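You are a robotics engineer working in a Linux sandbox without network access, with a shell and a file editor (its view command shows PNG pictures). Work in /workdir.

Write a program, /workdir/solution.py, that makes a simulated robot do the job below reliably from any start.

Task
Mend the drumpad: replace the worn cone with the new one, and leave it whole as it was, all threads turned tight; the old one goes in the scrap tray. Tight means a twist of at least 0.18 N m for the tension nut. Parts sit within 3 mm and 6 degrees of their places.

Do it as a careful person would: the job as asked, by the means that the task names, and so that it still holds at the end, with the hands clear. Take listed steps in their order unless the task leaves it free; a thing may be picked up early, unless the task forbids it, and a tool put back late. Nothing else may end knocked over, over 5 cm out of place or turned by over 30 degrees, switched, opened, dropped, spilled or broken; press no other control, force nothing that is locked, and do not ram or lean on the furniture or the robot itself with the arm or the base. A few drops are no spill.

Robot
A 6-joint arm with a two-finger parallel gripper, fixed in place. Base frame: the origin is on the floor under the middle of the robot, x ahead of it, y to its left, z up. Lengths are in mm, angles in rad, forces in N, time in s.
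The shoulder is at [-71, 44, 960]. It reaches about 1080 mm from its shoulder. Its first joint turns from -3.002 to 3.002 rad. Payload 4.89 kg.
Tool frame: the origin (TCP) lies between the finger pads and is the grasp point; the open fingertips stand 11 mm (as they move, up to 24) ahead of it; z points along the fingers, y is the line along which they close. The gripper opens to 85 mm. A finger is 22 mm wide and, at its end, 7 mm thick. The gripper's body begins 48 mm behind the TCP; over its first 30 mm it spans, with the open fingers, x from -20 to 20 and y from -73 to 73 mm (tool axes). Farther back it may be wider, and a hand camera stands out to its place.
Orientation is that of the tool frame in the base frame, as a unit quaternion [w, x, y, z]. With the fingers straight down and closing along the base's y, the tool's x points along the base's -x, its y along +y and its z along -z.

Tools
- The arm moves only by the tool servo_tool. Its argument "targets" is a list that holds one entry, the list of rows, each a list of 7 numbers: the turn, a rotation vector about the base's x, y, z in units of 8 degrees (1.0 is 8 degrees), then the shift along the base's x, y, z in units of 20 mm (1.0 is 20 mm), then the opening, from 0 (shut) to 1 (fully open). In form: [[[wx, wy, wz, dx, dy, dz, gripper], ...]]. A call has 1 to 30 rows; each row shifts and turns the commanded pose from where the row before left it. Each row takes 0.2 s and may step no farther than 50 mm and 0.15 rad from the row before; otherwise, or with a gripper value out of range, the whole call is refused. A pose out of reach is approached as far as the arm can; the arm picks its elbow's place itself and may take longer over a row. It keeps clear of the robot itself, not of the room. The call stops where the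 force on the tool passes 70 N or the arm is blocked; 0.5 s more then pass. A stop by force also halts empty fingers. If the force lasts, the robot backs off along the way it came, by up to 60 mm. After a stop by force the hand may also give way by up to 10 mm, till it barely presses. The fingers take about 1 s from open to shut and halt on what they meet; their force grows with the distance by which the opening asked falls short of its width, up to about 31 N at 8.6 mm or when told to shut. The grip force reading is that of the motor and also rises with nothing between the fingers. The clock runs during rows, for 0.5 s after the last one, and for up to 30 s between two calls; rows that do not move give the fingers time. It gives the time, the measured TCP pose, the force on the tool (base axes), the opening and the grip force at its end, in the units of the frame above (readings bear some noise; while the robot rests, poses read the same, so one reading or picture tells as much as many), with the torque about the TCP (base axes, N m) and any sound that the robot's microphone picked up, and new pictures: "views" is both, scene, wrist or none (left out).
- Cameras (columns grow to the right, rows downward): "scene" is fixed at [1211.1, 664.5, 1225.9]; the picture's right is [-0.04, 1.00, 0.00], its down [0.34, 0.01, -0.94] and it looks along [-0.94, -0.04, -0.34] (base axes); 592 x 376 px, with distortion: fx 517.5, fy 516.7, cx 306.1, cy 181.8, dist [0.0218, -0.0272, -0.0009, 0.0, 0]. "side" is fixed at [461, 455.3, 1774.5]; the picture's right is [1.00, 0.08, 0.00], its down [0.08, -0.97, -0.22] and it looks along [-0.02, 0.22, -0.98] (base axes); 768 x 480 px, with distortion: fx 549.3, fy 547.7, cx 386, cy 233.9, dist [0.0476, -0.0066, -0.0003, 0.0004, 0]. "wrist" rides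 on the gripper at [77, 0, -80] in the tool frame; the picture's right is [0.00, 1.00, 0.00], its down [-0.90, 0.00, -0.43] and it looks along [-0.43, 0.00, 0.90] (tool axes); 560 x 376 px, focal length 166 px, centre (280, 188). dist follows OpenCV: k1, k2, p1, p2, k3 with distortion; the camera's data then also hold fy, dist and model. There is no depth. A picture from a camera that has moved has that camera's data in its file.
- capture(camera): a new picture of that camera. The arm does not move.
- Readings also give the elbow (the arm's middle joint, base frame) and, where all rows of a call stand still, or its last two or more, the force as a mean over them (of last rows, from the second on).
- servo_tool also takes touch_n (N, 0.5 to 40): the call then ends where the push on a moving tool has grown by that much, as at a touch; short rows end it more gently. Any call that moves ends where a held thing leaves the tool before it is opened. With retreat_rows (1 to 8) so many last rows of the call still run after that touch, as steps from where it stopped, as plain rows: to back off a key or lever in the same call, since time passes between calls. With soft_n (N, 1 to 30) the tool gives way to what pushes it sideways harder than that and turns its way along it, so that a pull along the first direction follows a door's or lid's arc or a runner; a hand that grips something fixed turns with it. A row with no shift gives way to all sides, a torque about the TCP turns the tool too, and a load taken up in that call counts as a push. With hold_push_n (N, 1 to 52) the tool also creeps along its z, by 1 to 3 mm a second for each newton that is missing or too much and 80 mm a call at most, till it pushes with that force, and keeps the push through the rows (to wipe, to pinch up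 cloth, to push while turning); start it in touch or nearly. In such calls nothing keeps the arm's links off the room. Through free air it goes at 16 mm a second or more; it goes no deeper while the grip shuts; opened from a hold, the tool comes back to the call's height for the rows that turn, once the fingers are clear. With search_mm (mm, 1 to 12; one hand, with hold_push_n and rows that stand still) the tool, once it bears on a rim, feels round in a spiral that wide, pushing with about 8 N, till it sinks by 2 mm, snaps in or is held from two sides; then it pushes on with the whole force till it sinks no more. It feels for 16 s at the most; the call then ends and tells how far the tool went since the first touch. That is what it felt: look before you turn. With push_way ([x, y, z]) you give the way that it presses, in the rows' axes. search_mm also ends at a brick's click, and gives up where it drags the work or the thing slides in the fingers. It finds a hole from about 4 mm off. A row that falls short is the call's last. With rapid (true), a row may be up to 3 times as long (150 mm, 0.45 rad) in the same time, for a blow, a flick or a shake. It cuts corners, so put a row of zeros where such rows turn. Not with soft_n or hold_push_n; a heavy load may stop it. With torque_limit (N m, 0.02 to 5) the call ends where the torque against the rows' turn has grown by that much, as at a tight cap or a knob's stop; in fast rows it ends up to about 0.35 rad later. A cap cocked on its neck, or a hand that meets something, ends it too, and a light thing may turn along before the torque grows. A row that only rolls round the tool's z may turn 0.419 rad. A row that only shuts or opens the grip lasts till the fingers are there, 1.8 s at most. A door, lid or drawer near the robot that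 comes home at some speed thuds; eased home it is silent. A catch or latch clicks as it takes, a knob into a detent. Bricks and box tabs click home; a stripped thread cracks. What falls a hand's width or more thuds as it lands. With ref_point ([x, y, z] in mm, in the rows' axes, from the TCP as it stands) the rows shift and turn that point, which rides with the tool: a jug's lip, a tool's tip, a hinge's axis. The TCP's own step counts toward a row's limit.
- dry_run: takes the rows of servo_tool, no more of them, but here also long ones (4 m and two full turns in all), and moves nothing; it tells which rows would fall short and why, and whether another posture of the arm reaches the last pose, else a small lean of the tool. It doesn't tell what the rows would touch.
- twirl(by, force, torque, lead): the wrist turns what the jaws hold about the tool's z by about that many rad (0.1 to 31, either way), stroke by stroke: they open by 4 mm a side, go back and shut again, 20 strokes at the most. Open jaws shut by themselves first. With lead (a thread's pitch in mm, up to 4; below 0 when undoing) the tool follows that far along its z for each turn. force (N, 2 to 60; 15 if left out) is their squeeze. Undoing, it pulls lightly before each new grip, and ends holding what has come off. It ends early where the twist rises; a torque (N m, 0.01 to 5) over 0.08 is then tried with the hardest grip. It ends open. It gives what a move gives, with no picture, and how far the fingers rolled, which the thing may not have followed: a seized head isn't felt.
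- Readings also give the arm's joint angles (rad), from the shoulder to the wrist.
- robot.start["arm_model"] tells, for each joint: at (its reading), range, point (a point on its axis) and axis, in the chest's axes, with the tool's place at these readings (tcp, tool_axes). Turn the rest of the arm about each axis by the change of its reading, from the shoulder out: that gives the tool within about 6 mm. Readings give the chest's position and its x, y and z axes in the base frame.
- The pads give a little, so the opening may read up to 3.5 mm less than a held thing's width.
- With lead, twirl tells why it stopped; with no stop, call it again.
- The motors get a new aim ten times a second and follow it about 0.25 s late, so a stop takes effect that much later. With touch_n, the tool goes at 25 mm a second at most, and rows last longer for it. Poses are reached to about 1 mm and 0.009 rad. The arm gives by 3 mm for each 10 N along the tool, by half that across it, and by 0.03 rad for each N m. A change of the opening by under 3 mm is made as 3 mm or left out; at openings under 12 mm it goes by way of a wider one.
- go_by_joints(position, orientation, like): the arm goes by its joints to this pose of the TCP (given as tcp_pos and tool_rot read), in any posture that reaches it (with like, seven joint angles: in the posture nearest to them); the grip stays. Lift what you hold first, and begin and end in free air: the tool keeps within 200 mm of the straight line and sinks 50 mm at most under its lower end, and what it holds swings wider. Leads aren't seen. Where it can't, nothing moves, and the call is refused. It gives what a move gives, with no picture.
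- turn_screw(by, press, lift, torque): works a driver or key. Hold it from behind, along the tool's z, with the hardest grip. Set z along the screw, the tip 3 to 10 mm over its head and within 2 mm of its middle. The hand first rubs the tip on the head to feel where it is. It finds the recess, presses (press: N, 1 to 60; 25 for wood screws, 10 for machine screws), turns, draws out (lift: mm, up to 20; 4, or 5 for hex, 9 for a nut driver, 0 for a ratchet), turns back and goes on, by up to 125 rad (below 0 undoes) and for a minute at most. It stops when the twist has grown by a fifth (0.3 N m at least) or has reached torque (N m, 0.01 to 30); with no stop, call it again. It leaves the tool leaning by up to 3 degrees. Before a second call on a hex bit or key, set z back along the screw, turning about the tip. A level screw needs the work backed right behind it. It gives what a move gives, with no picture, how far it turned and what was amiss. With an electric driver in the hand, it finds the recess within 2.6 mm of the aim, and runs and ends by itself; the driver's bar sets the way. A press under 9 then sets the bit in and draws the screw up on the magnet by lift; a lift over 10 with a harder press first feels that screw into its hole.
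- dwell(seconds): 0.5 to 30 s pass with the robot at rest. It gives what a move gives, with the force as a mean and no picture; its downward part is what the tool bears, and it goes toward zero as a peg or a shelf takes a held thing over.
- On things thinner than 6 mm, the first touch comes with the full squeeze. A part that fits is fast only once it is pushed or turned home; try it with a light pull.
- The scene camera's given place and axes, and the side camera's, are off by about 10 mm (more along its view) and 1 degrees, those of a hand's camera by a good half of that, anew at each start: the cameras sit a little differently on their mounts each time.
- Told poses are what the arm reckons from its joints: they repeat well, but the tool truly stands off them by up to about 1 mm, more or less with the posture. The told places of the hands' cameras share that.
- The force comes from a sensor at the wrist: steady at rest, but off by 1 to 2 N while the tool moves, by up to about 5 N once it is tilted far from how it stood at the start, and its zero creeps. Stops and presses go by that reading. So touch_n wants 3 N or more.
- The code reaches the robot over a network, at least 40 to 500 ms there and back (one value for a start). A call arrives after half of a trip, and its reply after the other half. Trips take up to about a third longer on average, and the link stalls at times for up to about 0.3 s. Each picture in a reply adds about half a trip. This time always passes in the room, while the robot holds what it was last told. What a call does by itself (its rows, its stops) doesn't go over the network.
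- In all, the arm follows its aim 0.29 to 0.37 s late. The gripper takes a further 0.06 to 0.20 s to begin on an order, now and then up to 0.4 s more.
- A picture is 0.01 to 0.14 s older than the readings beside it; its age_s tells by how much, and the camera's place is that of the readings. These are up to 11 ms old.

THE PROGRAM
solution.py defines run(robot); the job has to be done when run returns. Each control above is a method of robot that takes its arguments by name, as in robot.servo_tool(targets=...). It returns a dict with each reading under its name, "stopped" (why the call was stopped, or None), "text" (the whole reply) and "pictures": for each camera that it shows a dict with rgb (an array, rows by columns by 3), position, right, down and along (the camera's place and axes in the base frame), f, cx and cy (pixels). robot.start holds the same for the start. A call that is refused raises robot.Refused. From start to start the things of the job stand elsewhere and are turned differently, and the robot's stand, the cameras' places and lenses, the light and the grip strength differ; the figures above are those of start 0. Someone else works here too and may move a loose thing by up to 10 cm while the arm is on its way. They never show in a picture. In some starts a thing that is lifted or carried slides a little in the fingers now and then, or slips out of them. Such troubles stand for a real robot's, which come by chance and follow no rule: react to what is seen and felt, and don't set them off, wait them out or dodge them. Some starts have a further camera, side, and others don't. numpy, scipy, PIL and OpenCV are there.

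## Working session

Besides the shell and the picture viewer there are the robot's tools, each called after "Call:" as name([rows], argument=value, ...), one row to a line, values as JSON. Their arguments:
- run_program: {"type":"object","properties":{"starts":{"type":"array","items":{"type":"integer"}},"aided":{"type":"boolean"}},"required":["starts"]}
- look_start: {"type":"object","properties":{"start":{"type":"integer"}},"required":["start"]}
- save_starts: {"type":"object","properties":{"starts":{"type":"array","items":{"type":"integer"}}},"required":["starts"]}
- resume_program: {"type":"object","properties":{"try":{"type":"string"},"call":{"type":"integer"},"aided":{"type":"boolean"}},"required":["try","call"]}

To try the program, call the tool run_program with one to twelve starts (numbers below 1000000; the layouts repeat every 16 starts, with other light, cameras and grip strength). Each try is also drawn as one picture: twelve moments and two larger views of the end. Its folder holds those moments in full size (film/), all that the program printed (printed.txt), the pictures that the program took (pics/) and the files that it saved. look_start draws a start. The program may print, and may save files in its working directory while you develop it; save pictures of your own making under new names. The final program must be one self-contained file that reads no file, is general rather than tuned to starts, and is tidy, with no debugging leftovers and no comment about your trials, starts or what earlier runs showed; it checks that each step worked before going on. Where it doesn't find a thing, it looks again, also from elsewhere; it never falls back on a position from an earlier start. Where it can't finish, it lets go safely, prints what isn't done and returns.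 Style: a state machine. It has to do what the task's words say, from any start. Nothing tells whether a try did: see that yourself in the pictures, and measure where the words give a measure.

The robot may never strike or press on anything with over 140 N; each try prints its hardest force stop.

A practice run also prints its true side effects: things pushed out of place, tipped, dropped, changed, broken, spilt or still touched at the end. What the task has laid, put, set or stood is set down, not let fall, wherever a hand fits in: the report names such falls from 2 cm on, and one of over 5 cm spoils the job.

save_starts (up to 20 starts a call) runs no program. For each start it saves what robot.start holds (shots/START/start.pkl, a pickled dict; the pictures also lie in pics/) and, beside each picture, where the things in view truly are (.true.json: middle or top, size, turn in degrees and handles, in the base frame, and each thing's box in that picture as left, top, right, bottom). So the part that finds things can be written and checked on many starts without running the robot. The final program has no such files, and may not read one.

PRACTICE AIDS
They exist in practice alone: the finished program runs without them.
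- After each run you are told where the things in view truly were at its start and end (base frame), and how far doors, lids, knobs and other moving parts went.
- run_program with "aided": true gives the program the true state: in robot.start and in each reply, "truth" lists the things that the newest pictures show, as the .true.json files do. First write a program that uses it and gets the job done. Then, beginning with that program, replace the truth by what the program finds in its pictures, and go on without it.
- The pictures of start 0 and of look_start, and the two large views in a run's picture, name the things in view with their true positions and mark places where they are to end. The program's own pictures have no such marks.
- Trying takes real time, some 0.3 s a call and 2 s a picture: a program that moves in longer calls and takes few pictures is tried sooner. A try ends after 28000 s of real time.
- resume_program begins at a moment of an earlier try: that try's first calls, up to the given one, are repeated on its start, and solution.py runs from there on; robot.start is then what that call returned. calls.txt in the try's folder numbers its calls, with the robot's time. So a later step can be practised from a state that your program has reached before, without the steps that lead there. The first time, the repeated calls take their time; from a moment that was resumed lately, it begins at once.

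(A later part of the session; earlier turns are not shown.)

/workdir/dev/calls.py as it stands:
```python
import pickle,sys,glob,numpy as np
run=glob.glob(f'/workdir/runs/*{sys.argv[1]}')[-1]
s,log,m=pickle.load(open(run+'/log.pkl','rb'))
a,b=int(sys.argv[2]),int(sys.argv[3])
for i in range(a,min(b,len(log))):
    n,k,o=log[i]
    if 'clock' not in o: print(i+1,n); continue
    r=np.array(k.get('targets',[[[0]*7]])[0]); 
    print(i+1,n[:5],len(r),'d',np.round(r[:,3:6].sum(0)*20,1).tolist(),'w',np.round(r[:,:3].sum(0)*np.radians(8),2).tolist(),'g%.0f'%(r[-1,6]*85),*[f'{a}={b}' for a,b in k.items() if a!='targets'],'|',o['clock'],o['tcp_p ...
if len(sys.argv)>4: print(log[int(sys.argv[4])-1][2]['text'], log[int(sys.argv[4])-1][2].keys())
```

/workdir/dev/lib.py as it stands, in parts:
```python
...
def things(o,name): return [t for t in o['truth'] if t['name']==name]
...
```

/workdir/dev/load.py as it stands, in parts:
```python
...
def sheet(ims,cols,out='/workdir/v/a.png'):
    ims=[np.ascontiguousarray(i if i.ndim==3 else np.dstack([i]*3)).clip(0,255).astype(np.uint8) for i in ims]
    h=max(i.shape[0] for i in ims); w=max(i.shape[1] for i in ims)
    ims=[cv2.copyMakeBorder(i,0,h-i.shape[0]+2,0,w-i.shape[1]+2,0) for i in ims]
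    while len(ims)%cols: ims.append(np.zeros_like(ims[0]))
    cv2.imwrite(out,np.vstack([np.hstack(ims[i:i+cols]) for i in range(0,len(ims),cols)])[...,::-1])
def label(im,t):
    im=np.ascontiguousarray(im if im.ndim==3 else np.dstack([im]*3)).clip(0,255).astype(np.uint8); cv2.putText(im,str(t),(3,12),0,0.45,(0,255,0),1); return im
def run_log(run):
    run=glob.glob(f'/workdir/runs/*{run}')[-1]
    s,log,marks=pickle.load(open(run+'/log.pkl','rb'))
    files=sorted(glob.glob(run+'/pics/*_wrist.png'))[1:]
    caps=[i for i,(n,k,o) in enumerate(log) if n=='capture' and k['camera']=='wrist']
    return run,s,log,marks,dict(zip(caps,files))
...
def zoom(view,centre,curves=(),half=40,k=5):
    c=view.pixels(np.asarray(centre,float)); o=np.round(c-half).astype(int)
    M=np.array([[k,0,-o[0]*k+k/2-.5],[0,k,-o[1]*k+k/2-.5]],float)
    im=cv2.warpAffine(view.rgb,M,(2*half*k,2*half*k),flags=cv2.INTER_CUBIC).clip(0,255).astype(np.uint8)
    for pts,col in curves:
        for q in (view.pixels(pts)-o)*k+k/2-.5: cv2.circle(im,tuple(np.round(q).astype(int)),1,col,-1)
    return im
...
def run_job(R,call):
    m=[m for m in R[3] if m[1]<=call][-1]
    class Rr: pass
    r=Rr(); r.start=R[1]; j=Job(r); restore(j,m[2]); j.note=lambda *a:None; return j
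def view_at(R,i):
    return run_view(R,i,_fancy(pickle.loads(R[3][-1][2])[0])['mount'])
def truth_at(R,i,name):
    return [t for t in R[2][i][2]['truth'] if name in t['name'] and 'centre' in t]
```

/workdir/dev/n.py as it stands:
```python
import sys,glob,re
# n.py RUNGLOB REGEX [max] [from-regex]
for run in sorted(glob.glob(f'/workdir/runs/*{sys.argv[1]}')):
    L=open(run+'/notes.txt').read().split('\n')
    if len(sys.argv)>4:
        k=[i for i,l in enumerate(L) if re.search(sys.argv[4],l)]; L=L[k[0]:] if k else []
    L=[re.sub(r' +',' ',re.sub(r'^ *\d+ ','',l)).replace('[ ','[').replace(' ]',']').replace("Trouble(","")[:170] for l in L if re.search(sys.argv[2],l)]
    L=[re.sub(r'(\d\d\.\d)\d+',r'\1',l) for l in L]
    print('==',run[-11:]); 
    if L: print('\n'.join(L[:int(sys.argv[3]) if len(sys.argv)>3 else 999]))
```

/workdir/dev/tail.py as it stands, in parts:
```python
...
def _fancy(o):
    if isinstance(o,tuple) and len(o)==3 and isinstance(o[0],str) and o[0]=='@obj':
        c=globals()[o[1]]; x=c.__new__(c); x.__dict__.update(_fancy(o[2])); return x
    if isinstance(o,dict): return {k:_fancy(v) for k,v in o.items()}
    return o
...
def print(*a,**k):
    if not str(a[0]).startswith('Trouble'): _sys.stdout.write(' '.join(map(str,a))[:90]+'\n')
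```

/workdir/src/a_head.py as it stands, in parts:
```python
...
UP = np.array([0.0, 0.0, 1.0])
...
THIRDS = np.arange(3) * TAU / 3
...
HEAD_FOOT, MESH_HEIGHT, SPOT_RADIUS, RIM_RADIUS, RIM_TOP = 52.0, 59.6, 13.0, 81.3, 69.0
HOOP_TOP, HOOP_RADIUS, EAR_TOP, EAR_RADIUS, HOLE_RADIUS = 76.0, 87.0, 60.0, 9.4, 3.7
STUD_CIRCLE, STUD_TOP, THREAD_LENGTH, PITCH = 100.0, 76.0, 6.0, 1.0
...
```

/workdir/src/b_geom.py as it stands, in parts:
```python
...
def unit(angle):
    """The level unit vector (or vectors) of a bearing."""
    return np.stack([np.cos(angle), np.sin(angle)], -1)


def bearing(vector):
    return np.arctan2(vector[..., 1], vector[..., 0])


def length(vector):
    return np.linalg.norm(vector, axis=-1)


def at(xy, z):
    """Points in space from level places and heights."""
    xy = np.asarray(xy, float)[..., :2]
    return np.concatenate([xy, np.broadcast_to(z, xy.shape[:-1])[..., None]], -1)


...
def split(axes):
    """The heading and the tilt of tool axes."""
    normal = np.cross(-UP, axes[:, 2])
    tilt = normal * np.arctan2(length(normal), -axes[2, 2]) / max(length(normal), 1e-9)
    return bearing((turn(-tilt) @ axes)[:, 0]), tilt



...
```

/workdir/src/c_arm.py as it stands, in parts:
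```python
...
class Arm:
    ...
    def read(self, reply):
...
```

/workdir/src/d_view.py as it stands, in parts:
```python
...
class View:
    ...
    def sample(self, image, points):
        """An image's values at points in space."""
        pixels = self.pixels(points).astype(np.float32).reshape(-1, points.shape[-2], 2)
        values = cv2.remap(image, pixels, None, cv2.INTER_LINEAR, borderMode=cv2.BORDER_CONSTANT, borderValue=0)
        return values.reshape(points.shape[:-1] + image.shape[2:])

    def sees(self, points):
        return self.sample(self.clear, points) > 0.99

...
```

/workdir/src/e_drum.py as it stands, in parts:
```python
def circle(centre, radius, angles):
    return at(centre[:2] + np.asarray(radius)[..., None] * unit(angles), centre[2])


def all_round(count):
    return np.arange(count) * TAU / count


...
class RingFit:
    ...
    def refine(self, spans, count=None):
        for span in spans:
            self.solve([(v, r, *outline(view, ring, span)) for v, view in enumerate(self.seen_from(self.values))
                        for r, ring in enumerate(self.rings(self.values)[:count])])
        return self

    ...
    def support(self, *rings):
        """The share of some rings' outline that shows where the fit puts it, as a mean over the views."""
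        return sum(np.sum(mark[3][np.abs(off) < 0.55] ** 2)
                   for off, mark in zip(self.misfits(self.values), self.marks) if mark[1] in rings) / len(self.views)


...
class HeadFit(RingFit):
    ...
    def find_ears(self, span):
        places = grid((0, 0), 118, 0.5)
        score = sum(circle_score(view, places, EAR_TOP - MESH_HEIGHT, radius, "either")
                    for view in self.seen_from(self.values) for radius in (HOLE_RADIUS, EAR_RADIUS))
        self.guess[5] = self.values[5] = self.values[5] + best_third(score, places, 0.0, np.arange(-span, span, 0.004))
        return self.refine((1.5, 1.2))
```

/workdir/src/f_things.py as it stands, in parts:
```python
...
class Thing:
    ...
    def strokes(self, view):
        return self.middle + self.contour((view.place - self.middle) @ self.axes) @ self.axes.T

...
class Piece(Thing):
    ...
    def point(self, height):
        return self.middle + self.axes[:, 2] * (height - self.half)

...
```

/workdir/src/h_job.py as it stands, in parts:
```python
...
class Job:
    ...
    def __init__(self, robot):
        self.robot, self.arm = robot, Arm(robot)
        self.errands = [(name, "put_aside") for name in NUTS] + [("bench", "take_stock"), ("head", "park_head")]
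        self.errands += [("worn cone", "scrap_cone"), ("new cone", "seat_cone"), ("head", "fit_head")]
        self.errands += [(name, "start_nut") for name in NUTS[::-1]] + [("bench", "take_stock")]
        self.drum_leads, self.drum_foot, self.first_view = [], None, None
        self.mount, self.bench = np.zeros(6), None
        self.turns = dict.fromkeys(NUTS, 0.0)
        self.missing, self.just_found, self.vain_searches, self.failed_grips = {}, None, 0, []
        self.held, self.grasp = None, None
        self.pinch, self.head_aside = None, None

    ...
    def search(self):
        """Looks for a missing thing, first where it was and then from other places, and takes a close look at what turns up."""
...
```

```bash
cd /workdir && python dev/calls.py 018*105 241 248 | cut -c1-200; python dev/calls.py 018*100 247 252 | cut -c1-200; python dev/n.py 018*106 'head|!!' 44 'take_head' | grep -v '>' | cut -c1-120
```

```text
242 servo 1 d [0.0, 0.2, 0.0] w [-0.0, -0.0, -0.0] g0 | 554.5 [409.0, 620.9, 860.9] F [0.6, 0.2, 0.0] T 0.01 w 25.9 32.7 q6 -2.86  
243 servo 18 d [0.0, 0.0, -21.0] w [0.0, 0.0, 0.0] g0 touch_n=3.5 | 556.9 [409.3, 621.1, 853.6] F [0.9, -0.6, 0.1] T -0.01 w 25.9 32.8 q6 -2.86 stopped in row 9: the force on the tool changed by as mu
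244 servo 5 d [0.0, 0.0, 0.0] w [0.0, 0.0, 0.0] g0 hold_push_n=8 search_mm=4 push_way=[-0.0, -0.0, -1.0] | 575.0 [409.5, 620.4, 844.1] F [-1.1, 1.5, 7.8] T 0.03 w 25.5 32.6 q6 -2.86  
245 servo 6 d [0.0, 0.0, -1.0] w [0.0, 0.0, -1.3] g0 torque_limit=0.1 | 576.9 [409.5, 620.6, 843.8] F [-1.0, 0.2, 10.4] T 0.02 w 25.5 33.1 q6 -1.57  
246 servo 5 d [0.0, 0.0, -7.8] w [0.0, 0.0, 1.28] g40 | 579.5 [420.0, 629.5, 835.7] F [28.7, 30.0, 2.4] T -0.99 w 42.2 5.6 q6 -2.82  
247 servo 1 d [-10.9, -8.1, 9.1] w [-0.03, 0.03, 0.03] g40 | 580.5 [418.3, 628.0, 838.9] F [0.3, -0.1, 1.0] T -0.01 w 40.3 0.4 q6 -2.83 stopped in row 1: the force on the tool passed its limit at  
248 servo 2 d [0.0, 0.0, 0.0] w [0.0, 0.0, 0.0] g40 | 582.2 [418.5, 627.8, 838.9] F [0.2, -0.2, 1.1] T -0.02 w 40.3 0.1 q6 -2.83  
248 servo 1 d [-0.0, -0.5, -7.7] w [-0.0, -0.0, 0.0] g0 | 559.2 [303.8, 656.5, 860.9] F [-0.2, -0.2, -0.1] T 0.0 w 25.3 31.1 q6 -2.85  
249 servo 18 d [0.0, 0.0, -21.0] w [0.0, 0.0, 0.0] g0 touch_n=3.5 | 561.6 [303.7, 656.6, 853.7] F [-0.3, -0.3, 0.7] T 0.01 w 25.3 30.4 q6 -2.85 stopped in row 9: the force on the tool changed by as mu
250 servo 5 d [0.0, 0.0, 0.0] w [0.0, 0.0, 0.0] g0 hold_push_n=8 search_mm=4 push_way=[-0.0, -0.0, -1.0] | 579.7 [303.2, 655.5, 843.7] F [-3.4, -22.9, 13.1] T -0.04 w 24.8 31.1 q6 -2.84  
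251 servo 6 d [0.0, 0.0, -1.0] w [0.0, 0.0, -1.3] g0 torque_limit=0.1 | 581.6 [303.3, 656.3, 843.6] F [-3.3, -19.0, 15.1] T 0.0 w 25.3 31.4 q6 -1.55  
252 servo 2 d [0.0, 0.0, 0.0] w [0.0, 0.0, 0.0] g40 | 584.1 [303.3, 656.2, 843.6] F [-0.5, 0.1, 0.9] T -0.03 w 40.0 0.1 q6 -1.55  
== 18_start106
#190 head seen [0.044 0.167 0.362] -0.004 1.0 [1.452]
#195 held head [-0.416 0.038 -1.191] [-0.057 -0.014 0.001] [-0.036 0.001 0.024] 0.937 [1.192]
#197 held head [-0.174 0.12 -0.127] [0. 0. 0.] [0.001 0.002 -0.001] 0.937 [1.192]
#203 down head True [0.155 0.25 1.402] 9.6
#206 head seen [0.788 -0.082 0.275] -0.016 1.0 [1.278]
#239 head seen [-0.201 0.086 -0.096] -0.001 1.0 [1.211]
#245 held head [-0.108 0.318 -0.135] [-0.052 -0.027 -0.] [-0.029 0.012 0.014] 1.0 [1.46]
#247 held head [0.189 -0.038 -1.007] [0.052 0.027 0.001] [0.035 -0.015 -0.019] 1.0 [1.143]
#249 held head [0.041 -0.396 1.068] [-0.035 -0.036 0.001] [-0.03 -0.001 0.014] 0.896 [1.22]
#252 down head True [-0.034 -1.07 9.75] 9.6
#254 held head [-0.085 0.114 -0.045] [0.036 0.035 0.001] [0.028 0.028 -0.] 0.979 [1.22]
#259 down head True [-0.21 -0.476 1.314] 9.6
#263 head seated [-2.084 -0.414 -0.572] [-0.025 -0.048 -0.005] 1.0
#265 head seen [0.889 1.016 -0.071] 0.009 1.0 [1.089]
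#273 held head [1.593 -1.707 -7.766] [-0.113 0.073 -0.008] [-0.097 0.049 -0.024] 1.0 [0.935]
#275 held head [0.281 0.168 -0.402] [0. 0. 0.] [0.001 -0.003 0.001] 1.0 [0.914]
#277 held head [0.028 0.008 0.101] [0. 0. 0.] [-0.001 -0.002 0.001] 1.0 [0.862]
#279 down head True [-0.142 -0.811 8.274] 9.2
#281 held head [-0.288 -0.56 2.714] [0.014 -0.048 -0.004] [-0.007 -0.05 -0.007] 1.0 [1.089]
#286 down head True [-0.531 0.111 22.7] 9.2
#288 held head [-0.225 0.118 -0.638] [-0.029 -0.008 -0.001] [-0.01 -0.02 0.001] 1.0 [0.872]
#291 down head True [-0.281 -0.754 20.8] 9.2
#293 held head [0.423 -0.097 0.188] [0. 0. 0.] [0.011 0.023 -0.002] 1.0 [1.111]
#298 down head True [-0.409 -0.48 20.5] 9.2
#300 held head [-0.244 -0.218 -0.053] [0. 0. 0.] [0. 0.001 0.001] 1.0 [1.065]
#302 down head True [-0.199 -0.44 22.7] 9.2
#304 held head [0.055 0.209 -0.433] [0. 0. 0.] [-0.002 -0.005 0.002] 1.0 [1.117]
#309 down head True [-0.384 0.154 20.4] 9.2
#309 !! fit_head 'the hoop does not go on')
#315 down head True [0.488 0.127 4.098] 9.2
#318 head seen [0.728 1.071 0.214] -6.277 1.0 [1.163]
#320 head seen [0.145 0.252 -0.166] 0.003 1.0 [1.268]
#327 held head [1.517 -1.58 -6.279] [-0.127 -0.043 0.001] [-0.104 0.019 -0.029] 0.122 [0.656]
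#327 !! take_head 'the head is not clearly seen in the hand')
```

```bash
cd /workdir && cat > /tmp/a.py <<'E'
exec(open('/workdir/dev/load.py').read())
ims=[]
for run,idx,show in (('018*106',(248,253,262,272,280,287,317,326),(262,287,326)),('018*102',(201,203,209,220),(203,209,220))):
    R=run_log(run); ks=sorted(R[4])
    for i0 in idx:
        i=min(ks,key=lambda k:abs(k-i0))
        if i0 in show: v=view_at(R,i); ims.append(label(v.rgb,f'{run} {i}'))
        print(run,i,[(t['centre'],t['tilt'],t['yaw']) for t in R[2][i][2]['truth'] if 'head' in t['name'] or 'hoop' in t['name']])
sheet(ims,3)
E
python /tmp/a.py;  python dev/n.py 018*102 'head|!!' 14 '#19[0-9]' | grep -v '>' | cut -c1-120
```

```text
018*106 248 [([329.0, 822.0, 843.0], 1, 45.0), ([322.0, 831.0, 848.0], 1, 45.0)]
018*106 253 [([330.0, 823.0, 843.0], 3, 44.0), ([323.0, 832.0, 849.0], 3, 44.0)]
018*106 262 [([328.0, 823.0, 800.0], 0, 45.0), ([321.0, 831.0, 806.0], 0, 45.0)]
018*106 272 [([329.0, 823.0, 826.0], 7, 44.0), ([320.0, 832.0, 831.0], 7, 45.0)]
018*106 280 [([329.0, 824.0, 843.0], 2, 45.0), ([320.0, 832.0, 849.0], 2, 46.0)]
018*106 287 [([330.0, 823.0, 841.0], 2, 45.0), ([321.0, 832.0, 847.0], 2, 46.0)]
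018*106 317 [([550.0, 854.0, 748.0], 0, 0.0), ([550.0, 866.0, 754.0], 0, 1.0)]
018*106 326 [([551.0, 854.0, 782.0], 1, -1.0), ([551.0, 867.0, 788.0], 1, 0.0)]
018*102 200 [([294.0, 716.0, 824.0], 9, 43.0), ([285.0, 726.0, 827.0], 9, 44.0)]
018*102 202 [([295.0, 716.0, 838.0], 2, 43.0), ([286.0, 725.0, 843.0], 2, 44.0)]
018*102 209 [([295.0, 720.0, 844.0], 4, 45.0), ([287.0, 728.0, 850.0], 4, 46.0)]
018*102 219 [([434.0, 858.0, 748.0], 0, 60.0), ([424.0, 864.0, 754.0], 0, 61.0)]
== 18_start102
#191 head seated [-0.64 -1.061 0.093] [0.001 -0.051 -0.011] 1.0
#193 head seen [1.15 1.07 -0.613] -0.01 0.812 [1.068]
#201 held head [1.016 -1.484 -10.0] [-0.128 0.02 -0.007] [-0.13 0.004 -0.003] 1.0 [1.165]
#203 held head [-0.054 -1.613 -1.337] [-0.029 -0.007 -0.001] [-0.052 -0.032 -0.006] 1.0 [1.28]
#205 held head [0.015 -0.153 0.673] [0. 0. 0.] [0.005 -0.003 -0.005] 1.0 [1.22]
#208 down head True [-0.334 -0.904 21.7] 9.6
#210 held head [1.719 0.404 -4.125] [-0.045 -0.063 -0.01] [-0.054 -0.071 -0.013] 0.103 [0.727]
#210 !! fit_head 'the head is not clearly seen in the hand')
#215 down head True [0.365 0.143 4.69] 9.6
#218 head seen [-0.185 1.27 0.716] 0.01 1.0 [1.119]
```

View /workdir/v/a.png

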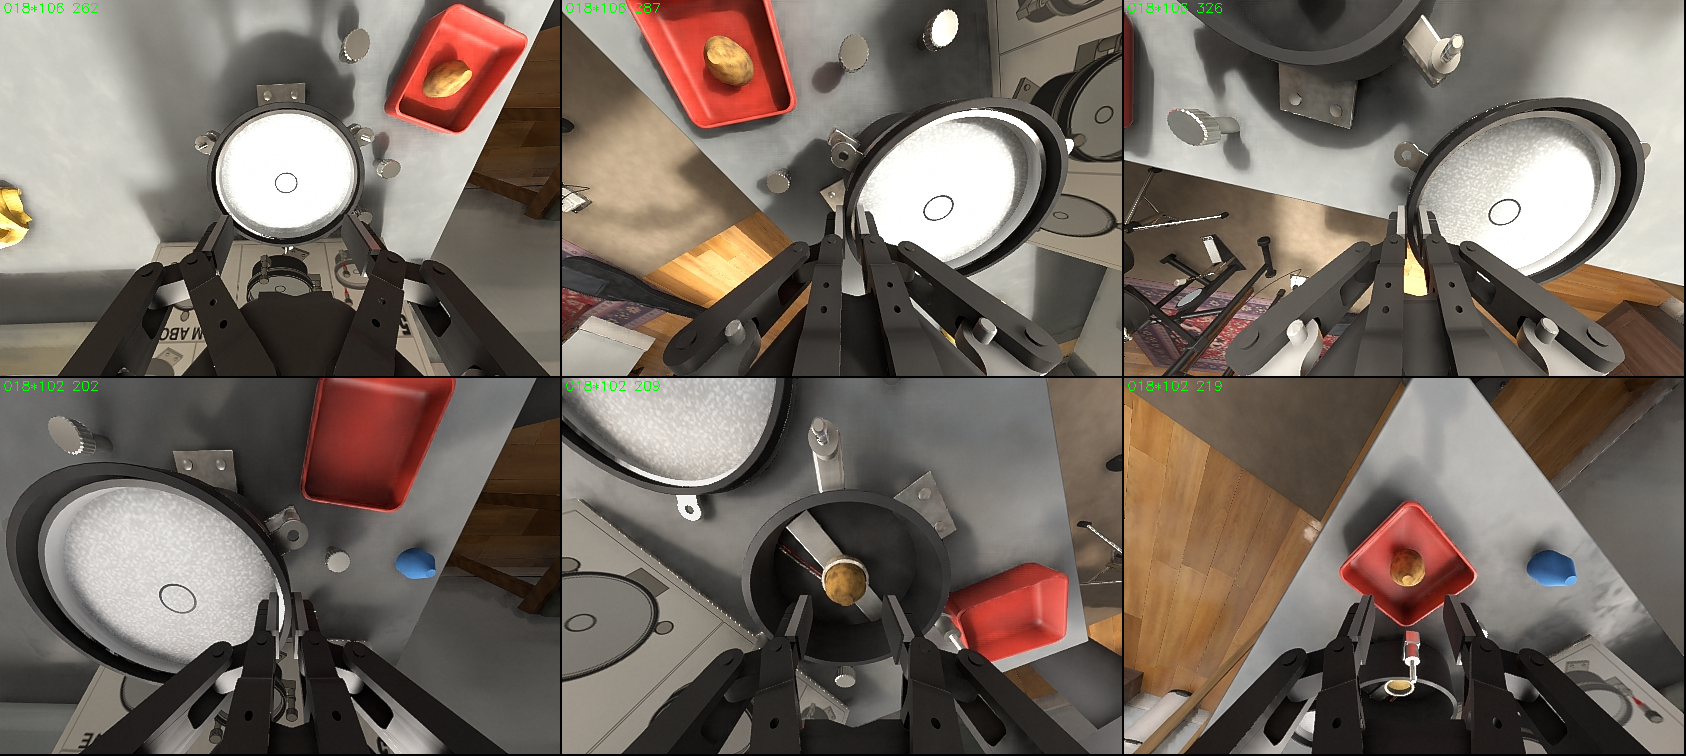

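```bash
cd /workdir && sed -i "s#files=sorted(glob.glob(run+'/pics/\*_wrist.png'))\[1:\]#files=sorted(glob.glob(run+'/pics/*_wrist.png'),key=lambda f:int(f.split('/')[-1].split('_')[0]))[1:]#" dev/load.py && grep -n "files=" dev/load.py | head -2 && cat > /tmp/a.py <<'E'
exec(open('/workdir/dev/load.py').read())
R=run_log('018*98'); b=_fancy(pickle.loads(R[3][-1][2])[0])['bench']
c=b.point(b.centre); ks=[k for k in sorted(R[4]) if k>143]
ims=[]
def best(target,n):
    sc=[]
    for k in ks:
        v=view_at(R,k); p=circle(target,87.,all_round(24)); sc.append((v.sees(p).mean()*1000-length(v.place-target)-0.0*k,k))
    return [k for _,k in sorted(sc,reverse=True)[:n]]
A=all_round(90)[::3]
for k in best(c+UP*60,1)+[131]:
    v=view_at(R,k); half=int(110*166/((c+UP*60-v.place)@v.axes[:,2]))
    im=zoom(v,c+UP*60,[(circle(c+UP*69,81.3,A),(255,0,0)),(circle(c+UP*69,77.5,A),(0,255,0)),(circle(c+UP*56,87,A),(0,0,255)),(circle(c+UP*52,87,A),(255,255,0))],half,4); ims.append(label(cv2.resize(im,(760,760),interpolation=cv2.INTER_AREA),k))
sheet(ims,2)
E
python /tmp/a.py
```

```text
28:    files=sorted(glob.glob(run+'/pics/*_wrist.png'),key=lambda f:int(f.split('/')[-1].split('_')[0]))[1:]
32:    run,s,log,marks,files=R
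```

View /workdir/v/a.png

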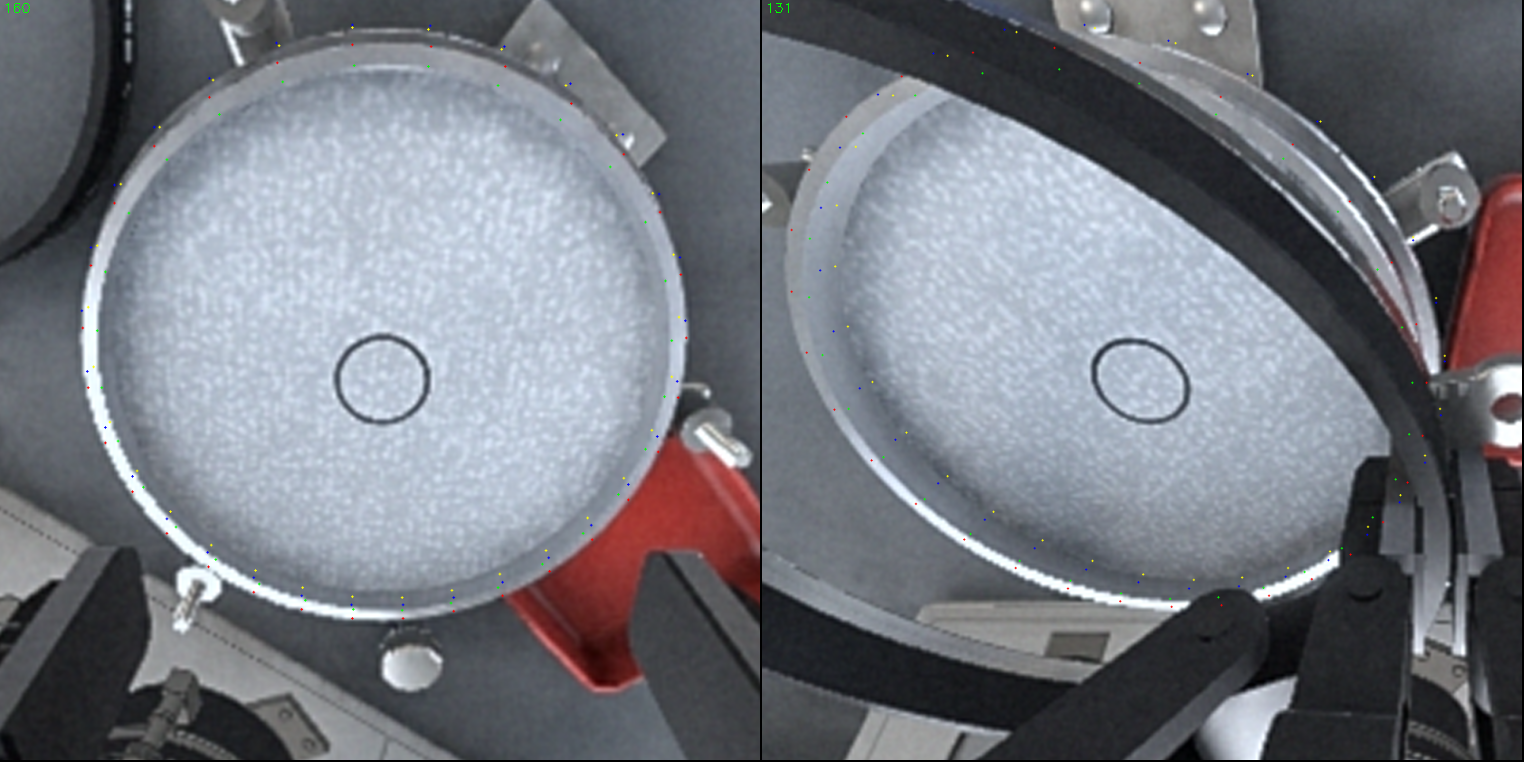

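```bash
cd /workdir && cat > dev/r1.py <<'E'
exec(open('/workdir/dev/load.py').read())
import re,sys
class HoopFit(HeadFit):
    def rings(self, values):
        origin = -UP * MESH_HEIGHT
        ears = circle(origin + UP * EAR_TOP, STUD_CIRCLE, THIRDS)
        return ([(origin + UP * HOOP_TOP, RO, "lighter", -1),(origin + UP * HOOP_TOP, RI, "darker", 1)]
                + [(ear, radius, "either", -1) for ear in ears for radius in (HOLE_RADIUS, EAR_RADIUS)])
data=[]
for run in sorted(glob.glob('/workdir/runs/018*')+glob.glob('/workdir/runs/016*')):
    R=run_log(run[-11:]); b=_fancy(pickle.loads(R[3][-1][2])[0])['bench']; first=True
    for l in open(run+'/notes.txt'):
        m=re.search(r'#(\d+) (head seen|held head|head seated)',l)
        if not m: continue
        i=int(m.group(1))-1; t=truth_at(R,i,'hoop')
        if not t or run[-3:] in('104','t98') and not first: continue
        t=t[0]; y=np.radians(t['yaw'])+np.pi/2
        kind='first' if first else m.group(2); first=False
        data.append((run[-3:],i,kind,view_at(R,i),t,b))
for RO,RI in ((87,82),(86.8,82.2),(86.6,82.4)):
  res={}
  for run,i,kind,v,t,b in data:
    y=np.radians(t['yaw'])+np.pi/2; c=np.array(t['centre'],float)-at(11.2*unit(y),6.4)+UP*(b.table-740)
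    if kind=='first': c=b.whole_head.middle; y=b.back
    if kind=='held head' and t['tilt']>1: continue
    f=HoopFit([v],[*c,0,0,y],[4,4,4,.06,.06,.05]).refine((4,2.5,1.5),2).find_ears(0.08)
    d=f.values-[*c,0,0,y]; w=unit(bearing(c-v.place)); F=np.array([w,[-w[1],w[0]]])
    res.setdefault(kind,[]).append([*(F@d[:2]),d[2],*(F@d[3:5]*100),d[5]*100,f.support(0,1)])
  print(RO,RI)
  for k,r in res.items(): r=np.array(r); print('  ',k,len(r),'mean',r.mean(0),'sd',r.std(0),'minsup %.2f'%r[:,-1].min())
E
python dev/r1.py
```

```text
87 82
   first 14 mean [-0.19 -0.18  0.07  0.03  0.83  0.33  0.58] sd [0.42 0.27 0.53 0.94 1.16 0.89 0.09] minsup 0.43
   held head 70 mean [-0.1  -0.44 -0.25  0.14  0.54 -0.35  0.45] sd [0.92 1.1  1.19 1.48 1.12 1.78 0.1 ] minsup 0.21
   head seen 42 mean [ 0.08 -0.07 -0.39  0.02  0.56  0.13  0.61] sd [0.75 0.53 0.8  1.73 0.94 0.85 0.11] minsup 0.38
   head seated 16 mean [ 0.51 -0.25 -0.6   1.61  0.95  1.07  0.53] sd [1.28 1.1  1.75 1.3  2.6  1.47 0.11] minsup 0.34
86.8 82.2
   first 14 mean [-0.02 -0.25 -0.41 -0.46  1.11  0.65  0.54] sd [0.85 0.32 2.11 1.12 1.7  1.33 0.1 ] minsup 0.36
   held head 70 mean [-0.03 -0.45 -0.19  0.35  0.66 -0.65  0.44] sd [1.13 1.11 1.61 1.64 1.43 2.15 0.09] minsup 0.22
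   head seen 42 mean [ 0.08 -0.08 -0.23 -0.14  0.92  0.17  0.57] sd [0.79 0.72 1.07 1.77 1.1  1.09 0.12] minsup 0.25
   head seated 16 mean [ 0.93 -0.49 -0.76  1.97  2.14  1.27  0.52] sd [1.47 1.59 1.95 2.78 3.15 1.82 0.11] minsup 0.36
86.6 82.4
   first 14 mean [ 0.1  -0.49 -0.68 -0.85  1.46  1.03  0.48] sd [1.02 0.43 2.47 1.52 2.05 1.93 0.09] minsup 0.28
   held head 70 mean [-0.08 -0.53  0.04  0.44  0.94 -0.16  0.42] sd [1.01 1.13 1.59 1.78 1.65 2.64 0.1 ] minsup 0.16
   head seen 42 mean [ 0.23 -0.13 -0.44 -0.35  1.15  0.24  0.52] sd [0.93 1.14 1.64 2.14 1.71 1.72 0.13] minsup 0.28
   head seated 16 mean [ 0.97  0.43 -0.93 -0.57  2.13  0.88  0.5 ] sd [1.58 1.42 2.04 4.22 3.26 2.31 0.09] minsup 0.38
```

```bash
cd /workdir && cat > dev/r2.py <<'E'
src_=open('/workdir/dev/r1.py').read(); exec(src_[:src_.index('for RO,RI')])
RO,RI=87,82
ims=[]
import matplotlib; matplotlib.use('Agg'); import matplotlib.pyplot as plt
E
python -c "import matplotlib" 2>&1 | tail -1; cat > dev/r2.py <<'E'
src_=open('/workdir/dev/r1.py').read(); exec(src_[:src_.index('for RO,RI')])
ims=[]
for run,i,kind,v,t,b in [d for d in data if d[2]=='first'][:14:2]:
    c=b.point(b.centre); a0=bearing(v.place-c); A=a0+np.linspace(-np.pi,np.pi,500)
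    r=np.arange(72,96,0.2)
    P=circle(c+UP*76,r[:,None],A[None,:]); im=v.sample(v.rgb,P)*(0.6+0.4*v.sees(P))[...,None]
    im=255*(im/255)**0.6
    for rr in (82,87): im[int(round((rr-72)/0.2)),::6]=(255,0,0)
    ims.append(label(cv2.resize(im,(1000,120)),run))
sheet(ims,1)
E
python dev/r2.py
```

```text
ModuleNotFoundError: No module named 'matplotlib'
```

View /workdir/v/a.png

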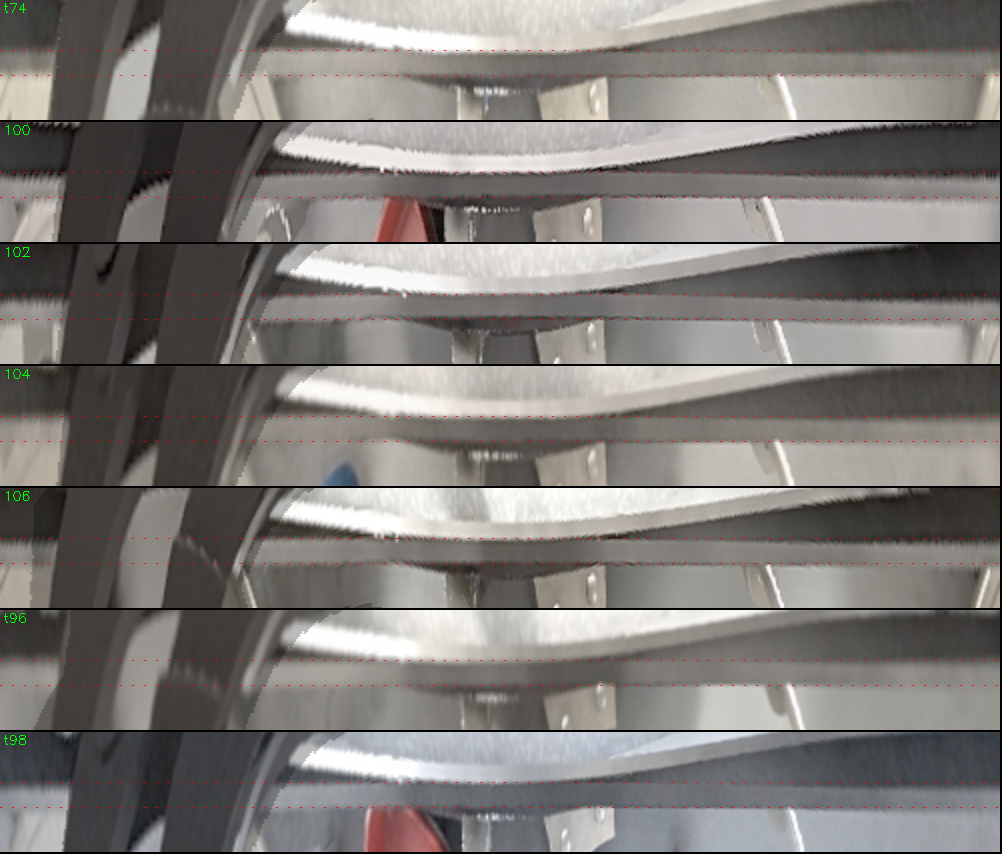

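```bash
cd /workdir && cat > dev/r3.py <<'E'
src_=open('/workdir/dev/r1.py').read(); exec(src_[:src_.index('for RO,RI')])
class HoopFit(HeadFit):
    def rings(self, values):
        origin = -UP * MESH_HEIGHT
        ears = circle(origin + UP * EAR_TOP, STUD_CIRCLE, THIRDS)
        return ([(origin + UP * z, r, k, s) for z,r,k,s in RG]
                + [(ear, radius, "either", -1) for ear in ears for radius in (HOLE_RADIUS, EAR_RADIUS)])
for RG in ([(76,82,'lighter',-1),(76,82,'darker',1),(76,87,'lighter',-1)],
           [(76,82,'lighter',-1),(76,82,'darker',1),(76,87,'either',-1),(76,87,'darker',1)],
           [(76,82,'lighter',-1),(76,82,'darker',1),(76,87,'either',-1),(76,87,'darker',1),(56,87,'lighter',1)]):
  res={}
  for run,i,kind,v,t,b in data:
    y=np.radians(t['yaw'])+np.pi/2; c=np.array(t['centre'],float)-at(11.2*unit(y),6.4)+UP*(b.table-740)
    if kind=='first': c=b.whole_head.middle; y=b.back
    if kind=='held head' and t['tilt']>1: continue
    f=HoopFit([v],[*c,0,0,y],[4,4,4,.06,.06,.05]).refine((2.5,1.5,1.2),len(RG)).find_ears(0.08)
    d=f.values-[*c,0,0,y]; w=unit(bearing(c-v.place)); F=np.array([w,[-w[1],w[0]]])
    res.setdefault(kind,[]).append([*(F@d[:2]),d[2],*(F@d[3:5]*100),d[5]*100,f.support(0),f.support(*range(len(RG)))])
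  print(len(RG))
  for k,r in res.items(): r=np.array(r); print('  ',k,len(r),'mean',r.mean(0),'sd',r.std(0)[:6],'minsup',r[:,-2:].min(0))
E
python dev/r3.py
```

```text
3
   first 14 mean [-0.03 -0.1   0.45 -0.11  0.09  0.22  0.52  1.13] sd [0.3  0.25 0.37 0.25 0.2  0.66] minsup [0.46 0.93]
   held head 70 mean [ 0.02 -0.27  0.13  0.04  0.27 -0.26  0.32  0.79] sd [0.74 0.61 0.75 1.29 0.99 0.71] minsup [0.03 0.33]
   head seen 42 mean [ 0.01 -0.15  0.46 -0.16  0.14  0.07  0.47  1.18] sd [0.76 0.57 0.38 0.2  0.15 0.57] minsup [0.4  0.92]
   head seated 16 mean [-0.44 -0.04  0.51 -0.17 -0.19 -0.02  0.83  1.4 ] sd [0.69 0.42 0.38 0.29 0.52 0.65] minsup [0.69 1.17]
4
   first 14 mean [ 0.09 -0.13  0.41 -0.14  0.18  0.09  0.52  1.31] sd [0.25 0.25 0.32 0.15 0.22 0.49] minsup [0.45 1.12]
   held head 70 mean [ 0.05 -0.29  0.24  0.05  0.39 -0.05  0.32  0.92] sd [0.72 0.6  0.66 1.23 0.9  1.08] minsup [0.06 0.33]
   head seen 42 mean [ 0.08 -0.14  0.48 -0.16  0.25  0.09  0.47  1.32] sd [0.75 0.58 0.38 0.2  0.15 0.59] minsup [0.4  1.15]
   head seated 16 mean [-0.38 -0.05  0.49 -0.14 -0.19 -0.02  0.82  1.49] sd [0.68 0.38 0.36 0.27 0.54 0.64] minsup [0.71 1.3 ]
5
   first 14 mean [ 0.14 -0.15  0.39 -0.12  0.16  0.02  0.52  1.43] sd [0.25 0.24 0.32 0.16 0.22 0.46] minsup [0.45 1.23]
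   held head 70 mean [ 0.09 -0.25  0.19  0.06  0.35 -0.28  0.33  1.02] sd [0.73 0.57 0.67 1.28 0.93 1.22] minsup [0.06 0.38]
   head seen 42 mean [ 0.12 -0.14  0.46 -0.16  0.24  0.09  0.47  1.44] sd [0.76 0.58 0.38 0.2  0.15 0.58] minsup [0.4  1.21]
   head seated 16 mean [-0.38 -0.05  0.49 -0.14 -0.19 -0.02  0.82  1.49] sd [0.68 0.38 0.36 0.27 0.54 0.64] minsup [0.71 1.3 ]
```

```bash
cd /workdir && cat > /tmp/a.py <<'E'
exec(open('/workdir/dev/load.py').read())
import re
for run in sorted(glob.glob('/workdir/runs/018*')+glob.glob('/workdir/runs/016*')):
    R=run_log(run[-11:]); st=None; out=[]
    for l in open(run+'/notes.txt'):
        m=re.search(r'> (\w+)',l)
        if m: st=m.group(1)
        m=re.search(r'#(\d+) down (.*) (True|False) \[(.*)\]',l)
        if m and st=='start_nut':
            i=int(m.group(1))-1; d=np.array(m.group(4).split(),float); p1=np.array(R[2][i][2]['tcp_pos']); p0=np.array(R[2][i-1][2]['tcp_pos'])
            w=unit(bearing(p1-np.array([-71,44,0]))); F=np.array([w,[-w[1],w[0]]])
            out.append('%s pre%s at%s %.0f'%(m.group(2)[0],np.round(F@(d-(p1-p0))[:2],1),np.round(F@d[:2],1),d[2]))
        m=re.search(r'searched \[(.*)\]',l)
        if m: d=np.array(m.group(1).split(),float); out[-1]+=' S%s'%np.round(F@d[:2],1)
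    if out: print(run[-3:],' | '.join(out).replace('[ ','[').replace(' ]',']').replace('  ',' '))
E
python /tmp/a.py
```

```text
t74 t pre[0.1 -0.1] at[0.2 -0.4] 0 | s pre[0.1 -0.2] at[0.6 -0.2] 0 | f pre[0. -0.8] at[0.1 -0.9] 0
t79 t pre[0. 0.3] at[-0.3 -0.2] 0 | s pre[0.3 -0.6] at[0.1 -0.2] 8 S[-0.8 -0.] | f pre[-0.9 0.2] at[-0.6 -0.2] 8 S[-1.2 0.1]
100 t pre[-0.2 -0.4] at[-0.9 0.2] 0 | s pre[0.3 0.2] at[0.3 0.3] 9 S[-0.9 0.2] | f pre[-0.2 -0.3] at[-0.6 0.4] -0
101 t pre[0.3 0.] at[0.9 0.5] 0 | s pre[0.5 -0.7] at[0.9 -0.] 0 | f pre[-0.1 0.4] at[0.3 0.6] 0
102 t pre[0.1 -0.2] at[0.2 0.3] 11 S[0.2 1.2] | s pre[-0.3 0.1] at[0.5 0.7] -0 | f pre[-0.2 -0.5] at[0.8 0.] 8 S[0.9 0.8]
103 t pre[0.1 0.3] at[0.8 0.1] 0 | s pre[0.2 0.2] at[0.7 -0.1] 3 | f pre[-0.3 -0.1] at[0.7 -0.2] 9 S[1.1 -0.1]
105 t pre[0. 0.3] at[-0.3 -0.5] 0 | s pre[-0.3 -0.2] at[0. -0.3] 9 S[-0.4 -0.9] | f pre[0.1 0.1] at[-0.5 0.1] 9 S[-1.1 -0.2]
107 t pre[0.2 -0.3] at[0.2 -0.3] 9 S[-0.6 -0.5] | s pre[-0.2 0.2] at[-0.2 -0.] 8 S[-1. -0.4] | f pre[-0.3 -0.] at[-0.8 -0.3] 0
t96 t pre[0.4 0.1] at[-0.7 -0.3] 8 S[-0.6 -0.9] | s pre[-0.2 0.1] at[-0.4 -0.] 9 S[-1.6 0.] | f pre[0.3 0.] at[-0.2 -0.4] 9 S[-1. -0.4]
```

```bash
cd /workdir && python dev/n.py 018*97 'third' 12 | cut -c1-120; python dev/n.py 018*102 'lead|close' 4 '#9[01][0-9]'| cut -c1-120; cat > /tmp/a.py <<'E'
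exec(open('/workdir/dev/load.py').read())
R=run_log('018*97'); j=run_job(R,261); v=view_at(R,261); n=j.bench.things['third nut']; print(n.middle,truth_at(R,261,'nut'))
ims=[label(v.rgb,'97'),zoom(v,n.middle,[(n.strokes(v)[:,0],(255,0,0))],37,5)]
R=run_log('018*105'); print(R[2][243][2]['text'][-420:])
sheet(ims,2)
E
python /tmp/a.py | cut -c1-420
```

```text
== 018_start97
#104 > undo_nut third nut
#104 stroke third nut 0.28 -1.425 1.14
#170 > put_aside third nut
#170 aside third nut [130. 0.012] 0.0 0.285
#174 down third nut True [0.149 -0.676 -0.1] 25.6
#177 confirm third nut 1 [0. -1. 0.] 0.116
#181 lead third nut [995.6 297.9 757.5] 0.0 0.266
#191 confirm third nut 2 [0.75 -0.75 0.] 0.196
#260 > take_piece third nut
#260 grip third nut 7.912 0.28 0.0
#262 confirm third nut 1 [-3. 3.75 0.] 0.062
#262 > search third nut
== 18_start102
#903 lead first nut [234.9 519.1 755.5] 1.33 0.217
#909 close [233.9 516.8 755.5] 1.33 -4.251 0.169
#909 lead first nut [58.6 671.3 751.5] 1.33 0.187
#915 close [51.4 669.6 751.5] 1.33 -3.957 0.148
[995.38 298.2  757.5 ] [{'name': 'tension nut', 'centre': [736.0, 398.0, 757.0], 'size': [26.0, 26.0, 35.0], 'yaw': 123.0, 'tilt': 0, 'foot_top_z': [740.0, 775.0]}, {'name': 'tension nut', 'centre': [776.0, 179.0, 757.0], 'size': [26.0, 26.0, 35.0], 'yaw': 31.0, 'tilt': 0, 'foot_top_z': [740.0, 775.0]}, {'name': 'tension nut', 'centre': [996.0, 298.0, 757.0], 'size': [26.0, 26.0, 35.0], 'yaw': 9.0, 'tilt': 0, 'foot_t
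.8]
mean force: [0.56, 0.93, 6.32]
wrist_torque: [-0.05, 0.03, 0.03]
width: 25.5
finger_force: 32.6
joint angles: [0.869, 0.675, 0.0, 1.449, 2.126, 1.571, -2.864]
elbow: [226.0, 207.0, 1292.0]
joints allow a turn about the tool's z of: [5.934, -0.175]
the tool went since the first touch: [0.0, -0.1, -0.6]
chest position: [-0.1, -0.2, 959.9]
chest axes: [[1.0, 0.0, 0.0002], [0.0, 1.0, 0.0001], [-0.0002, -0.0001, 1.0]]
```

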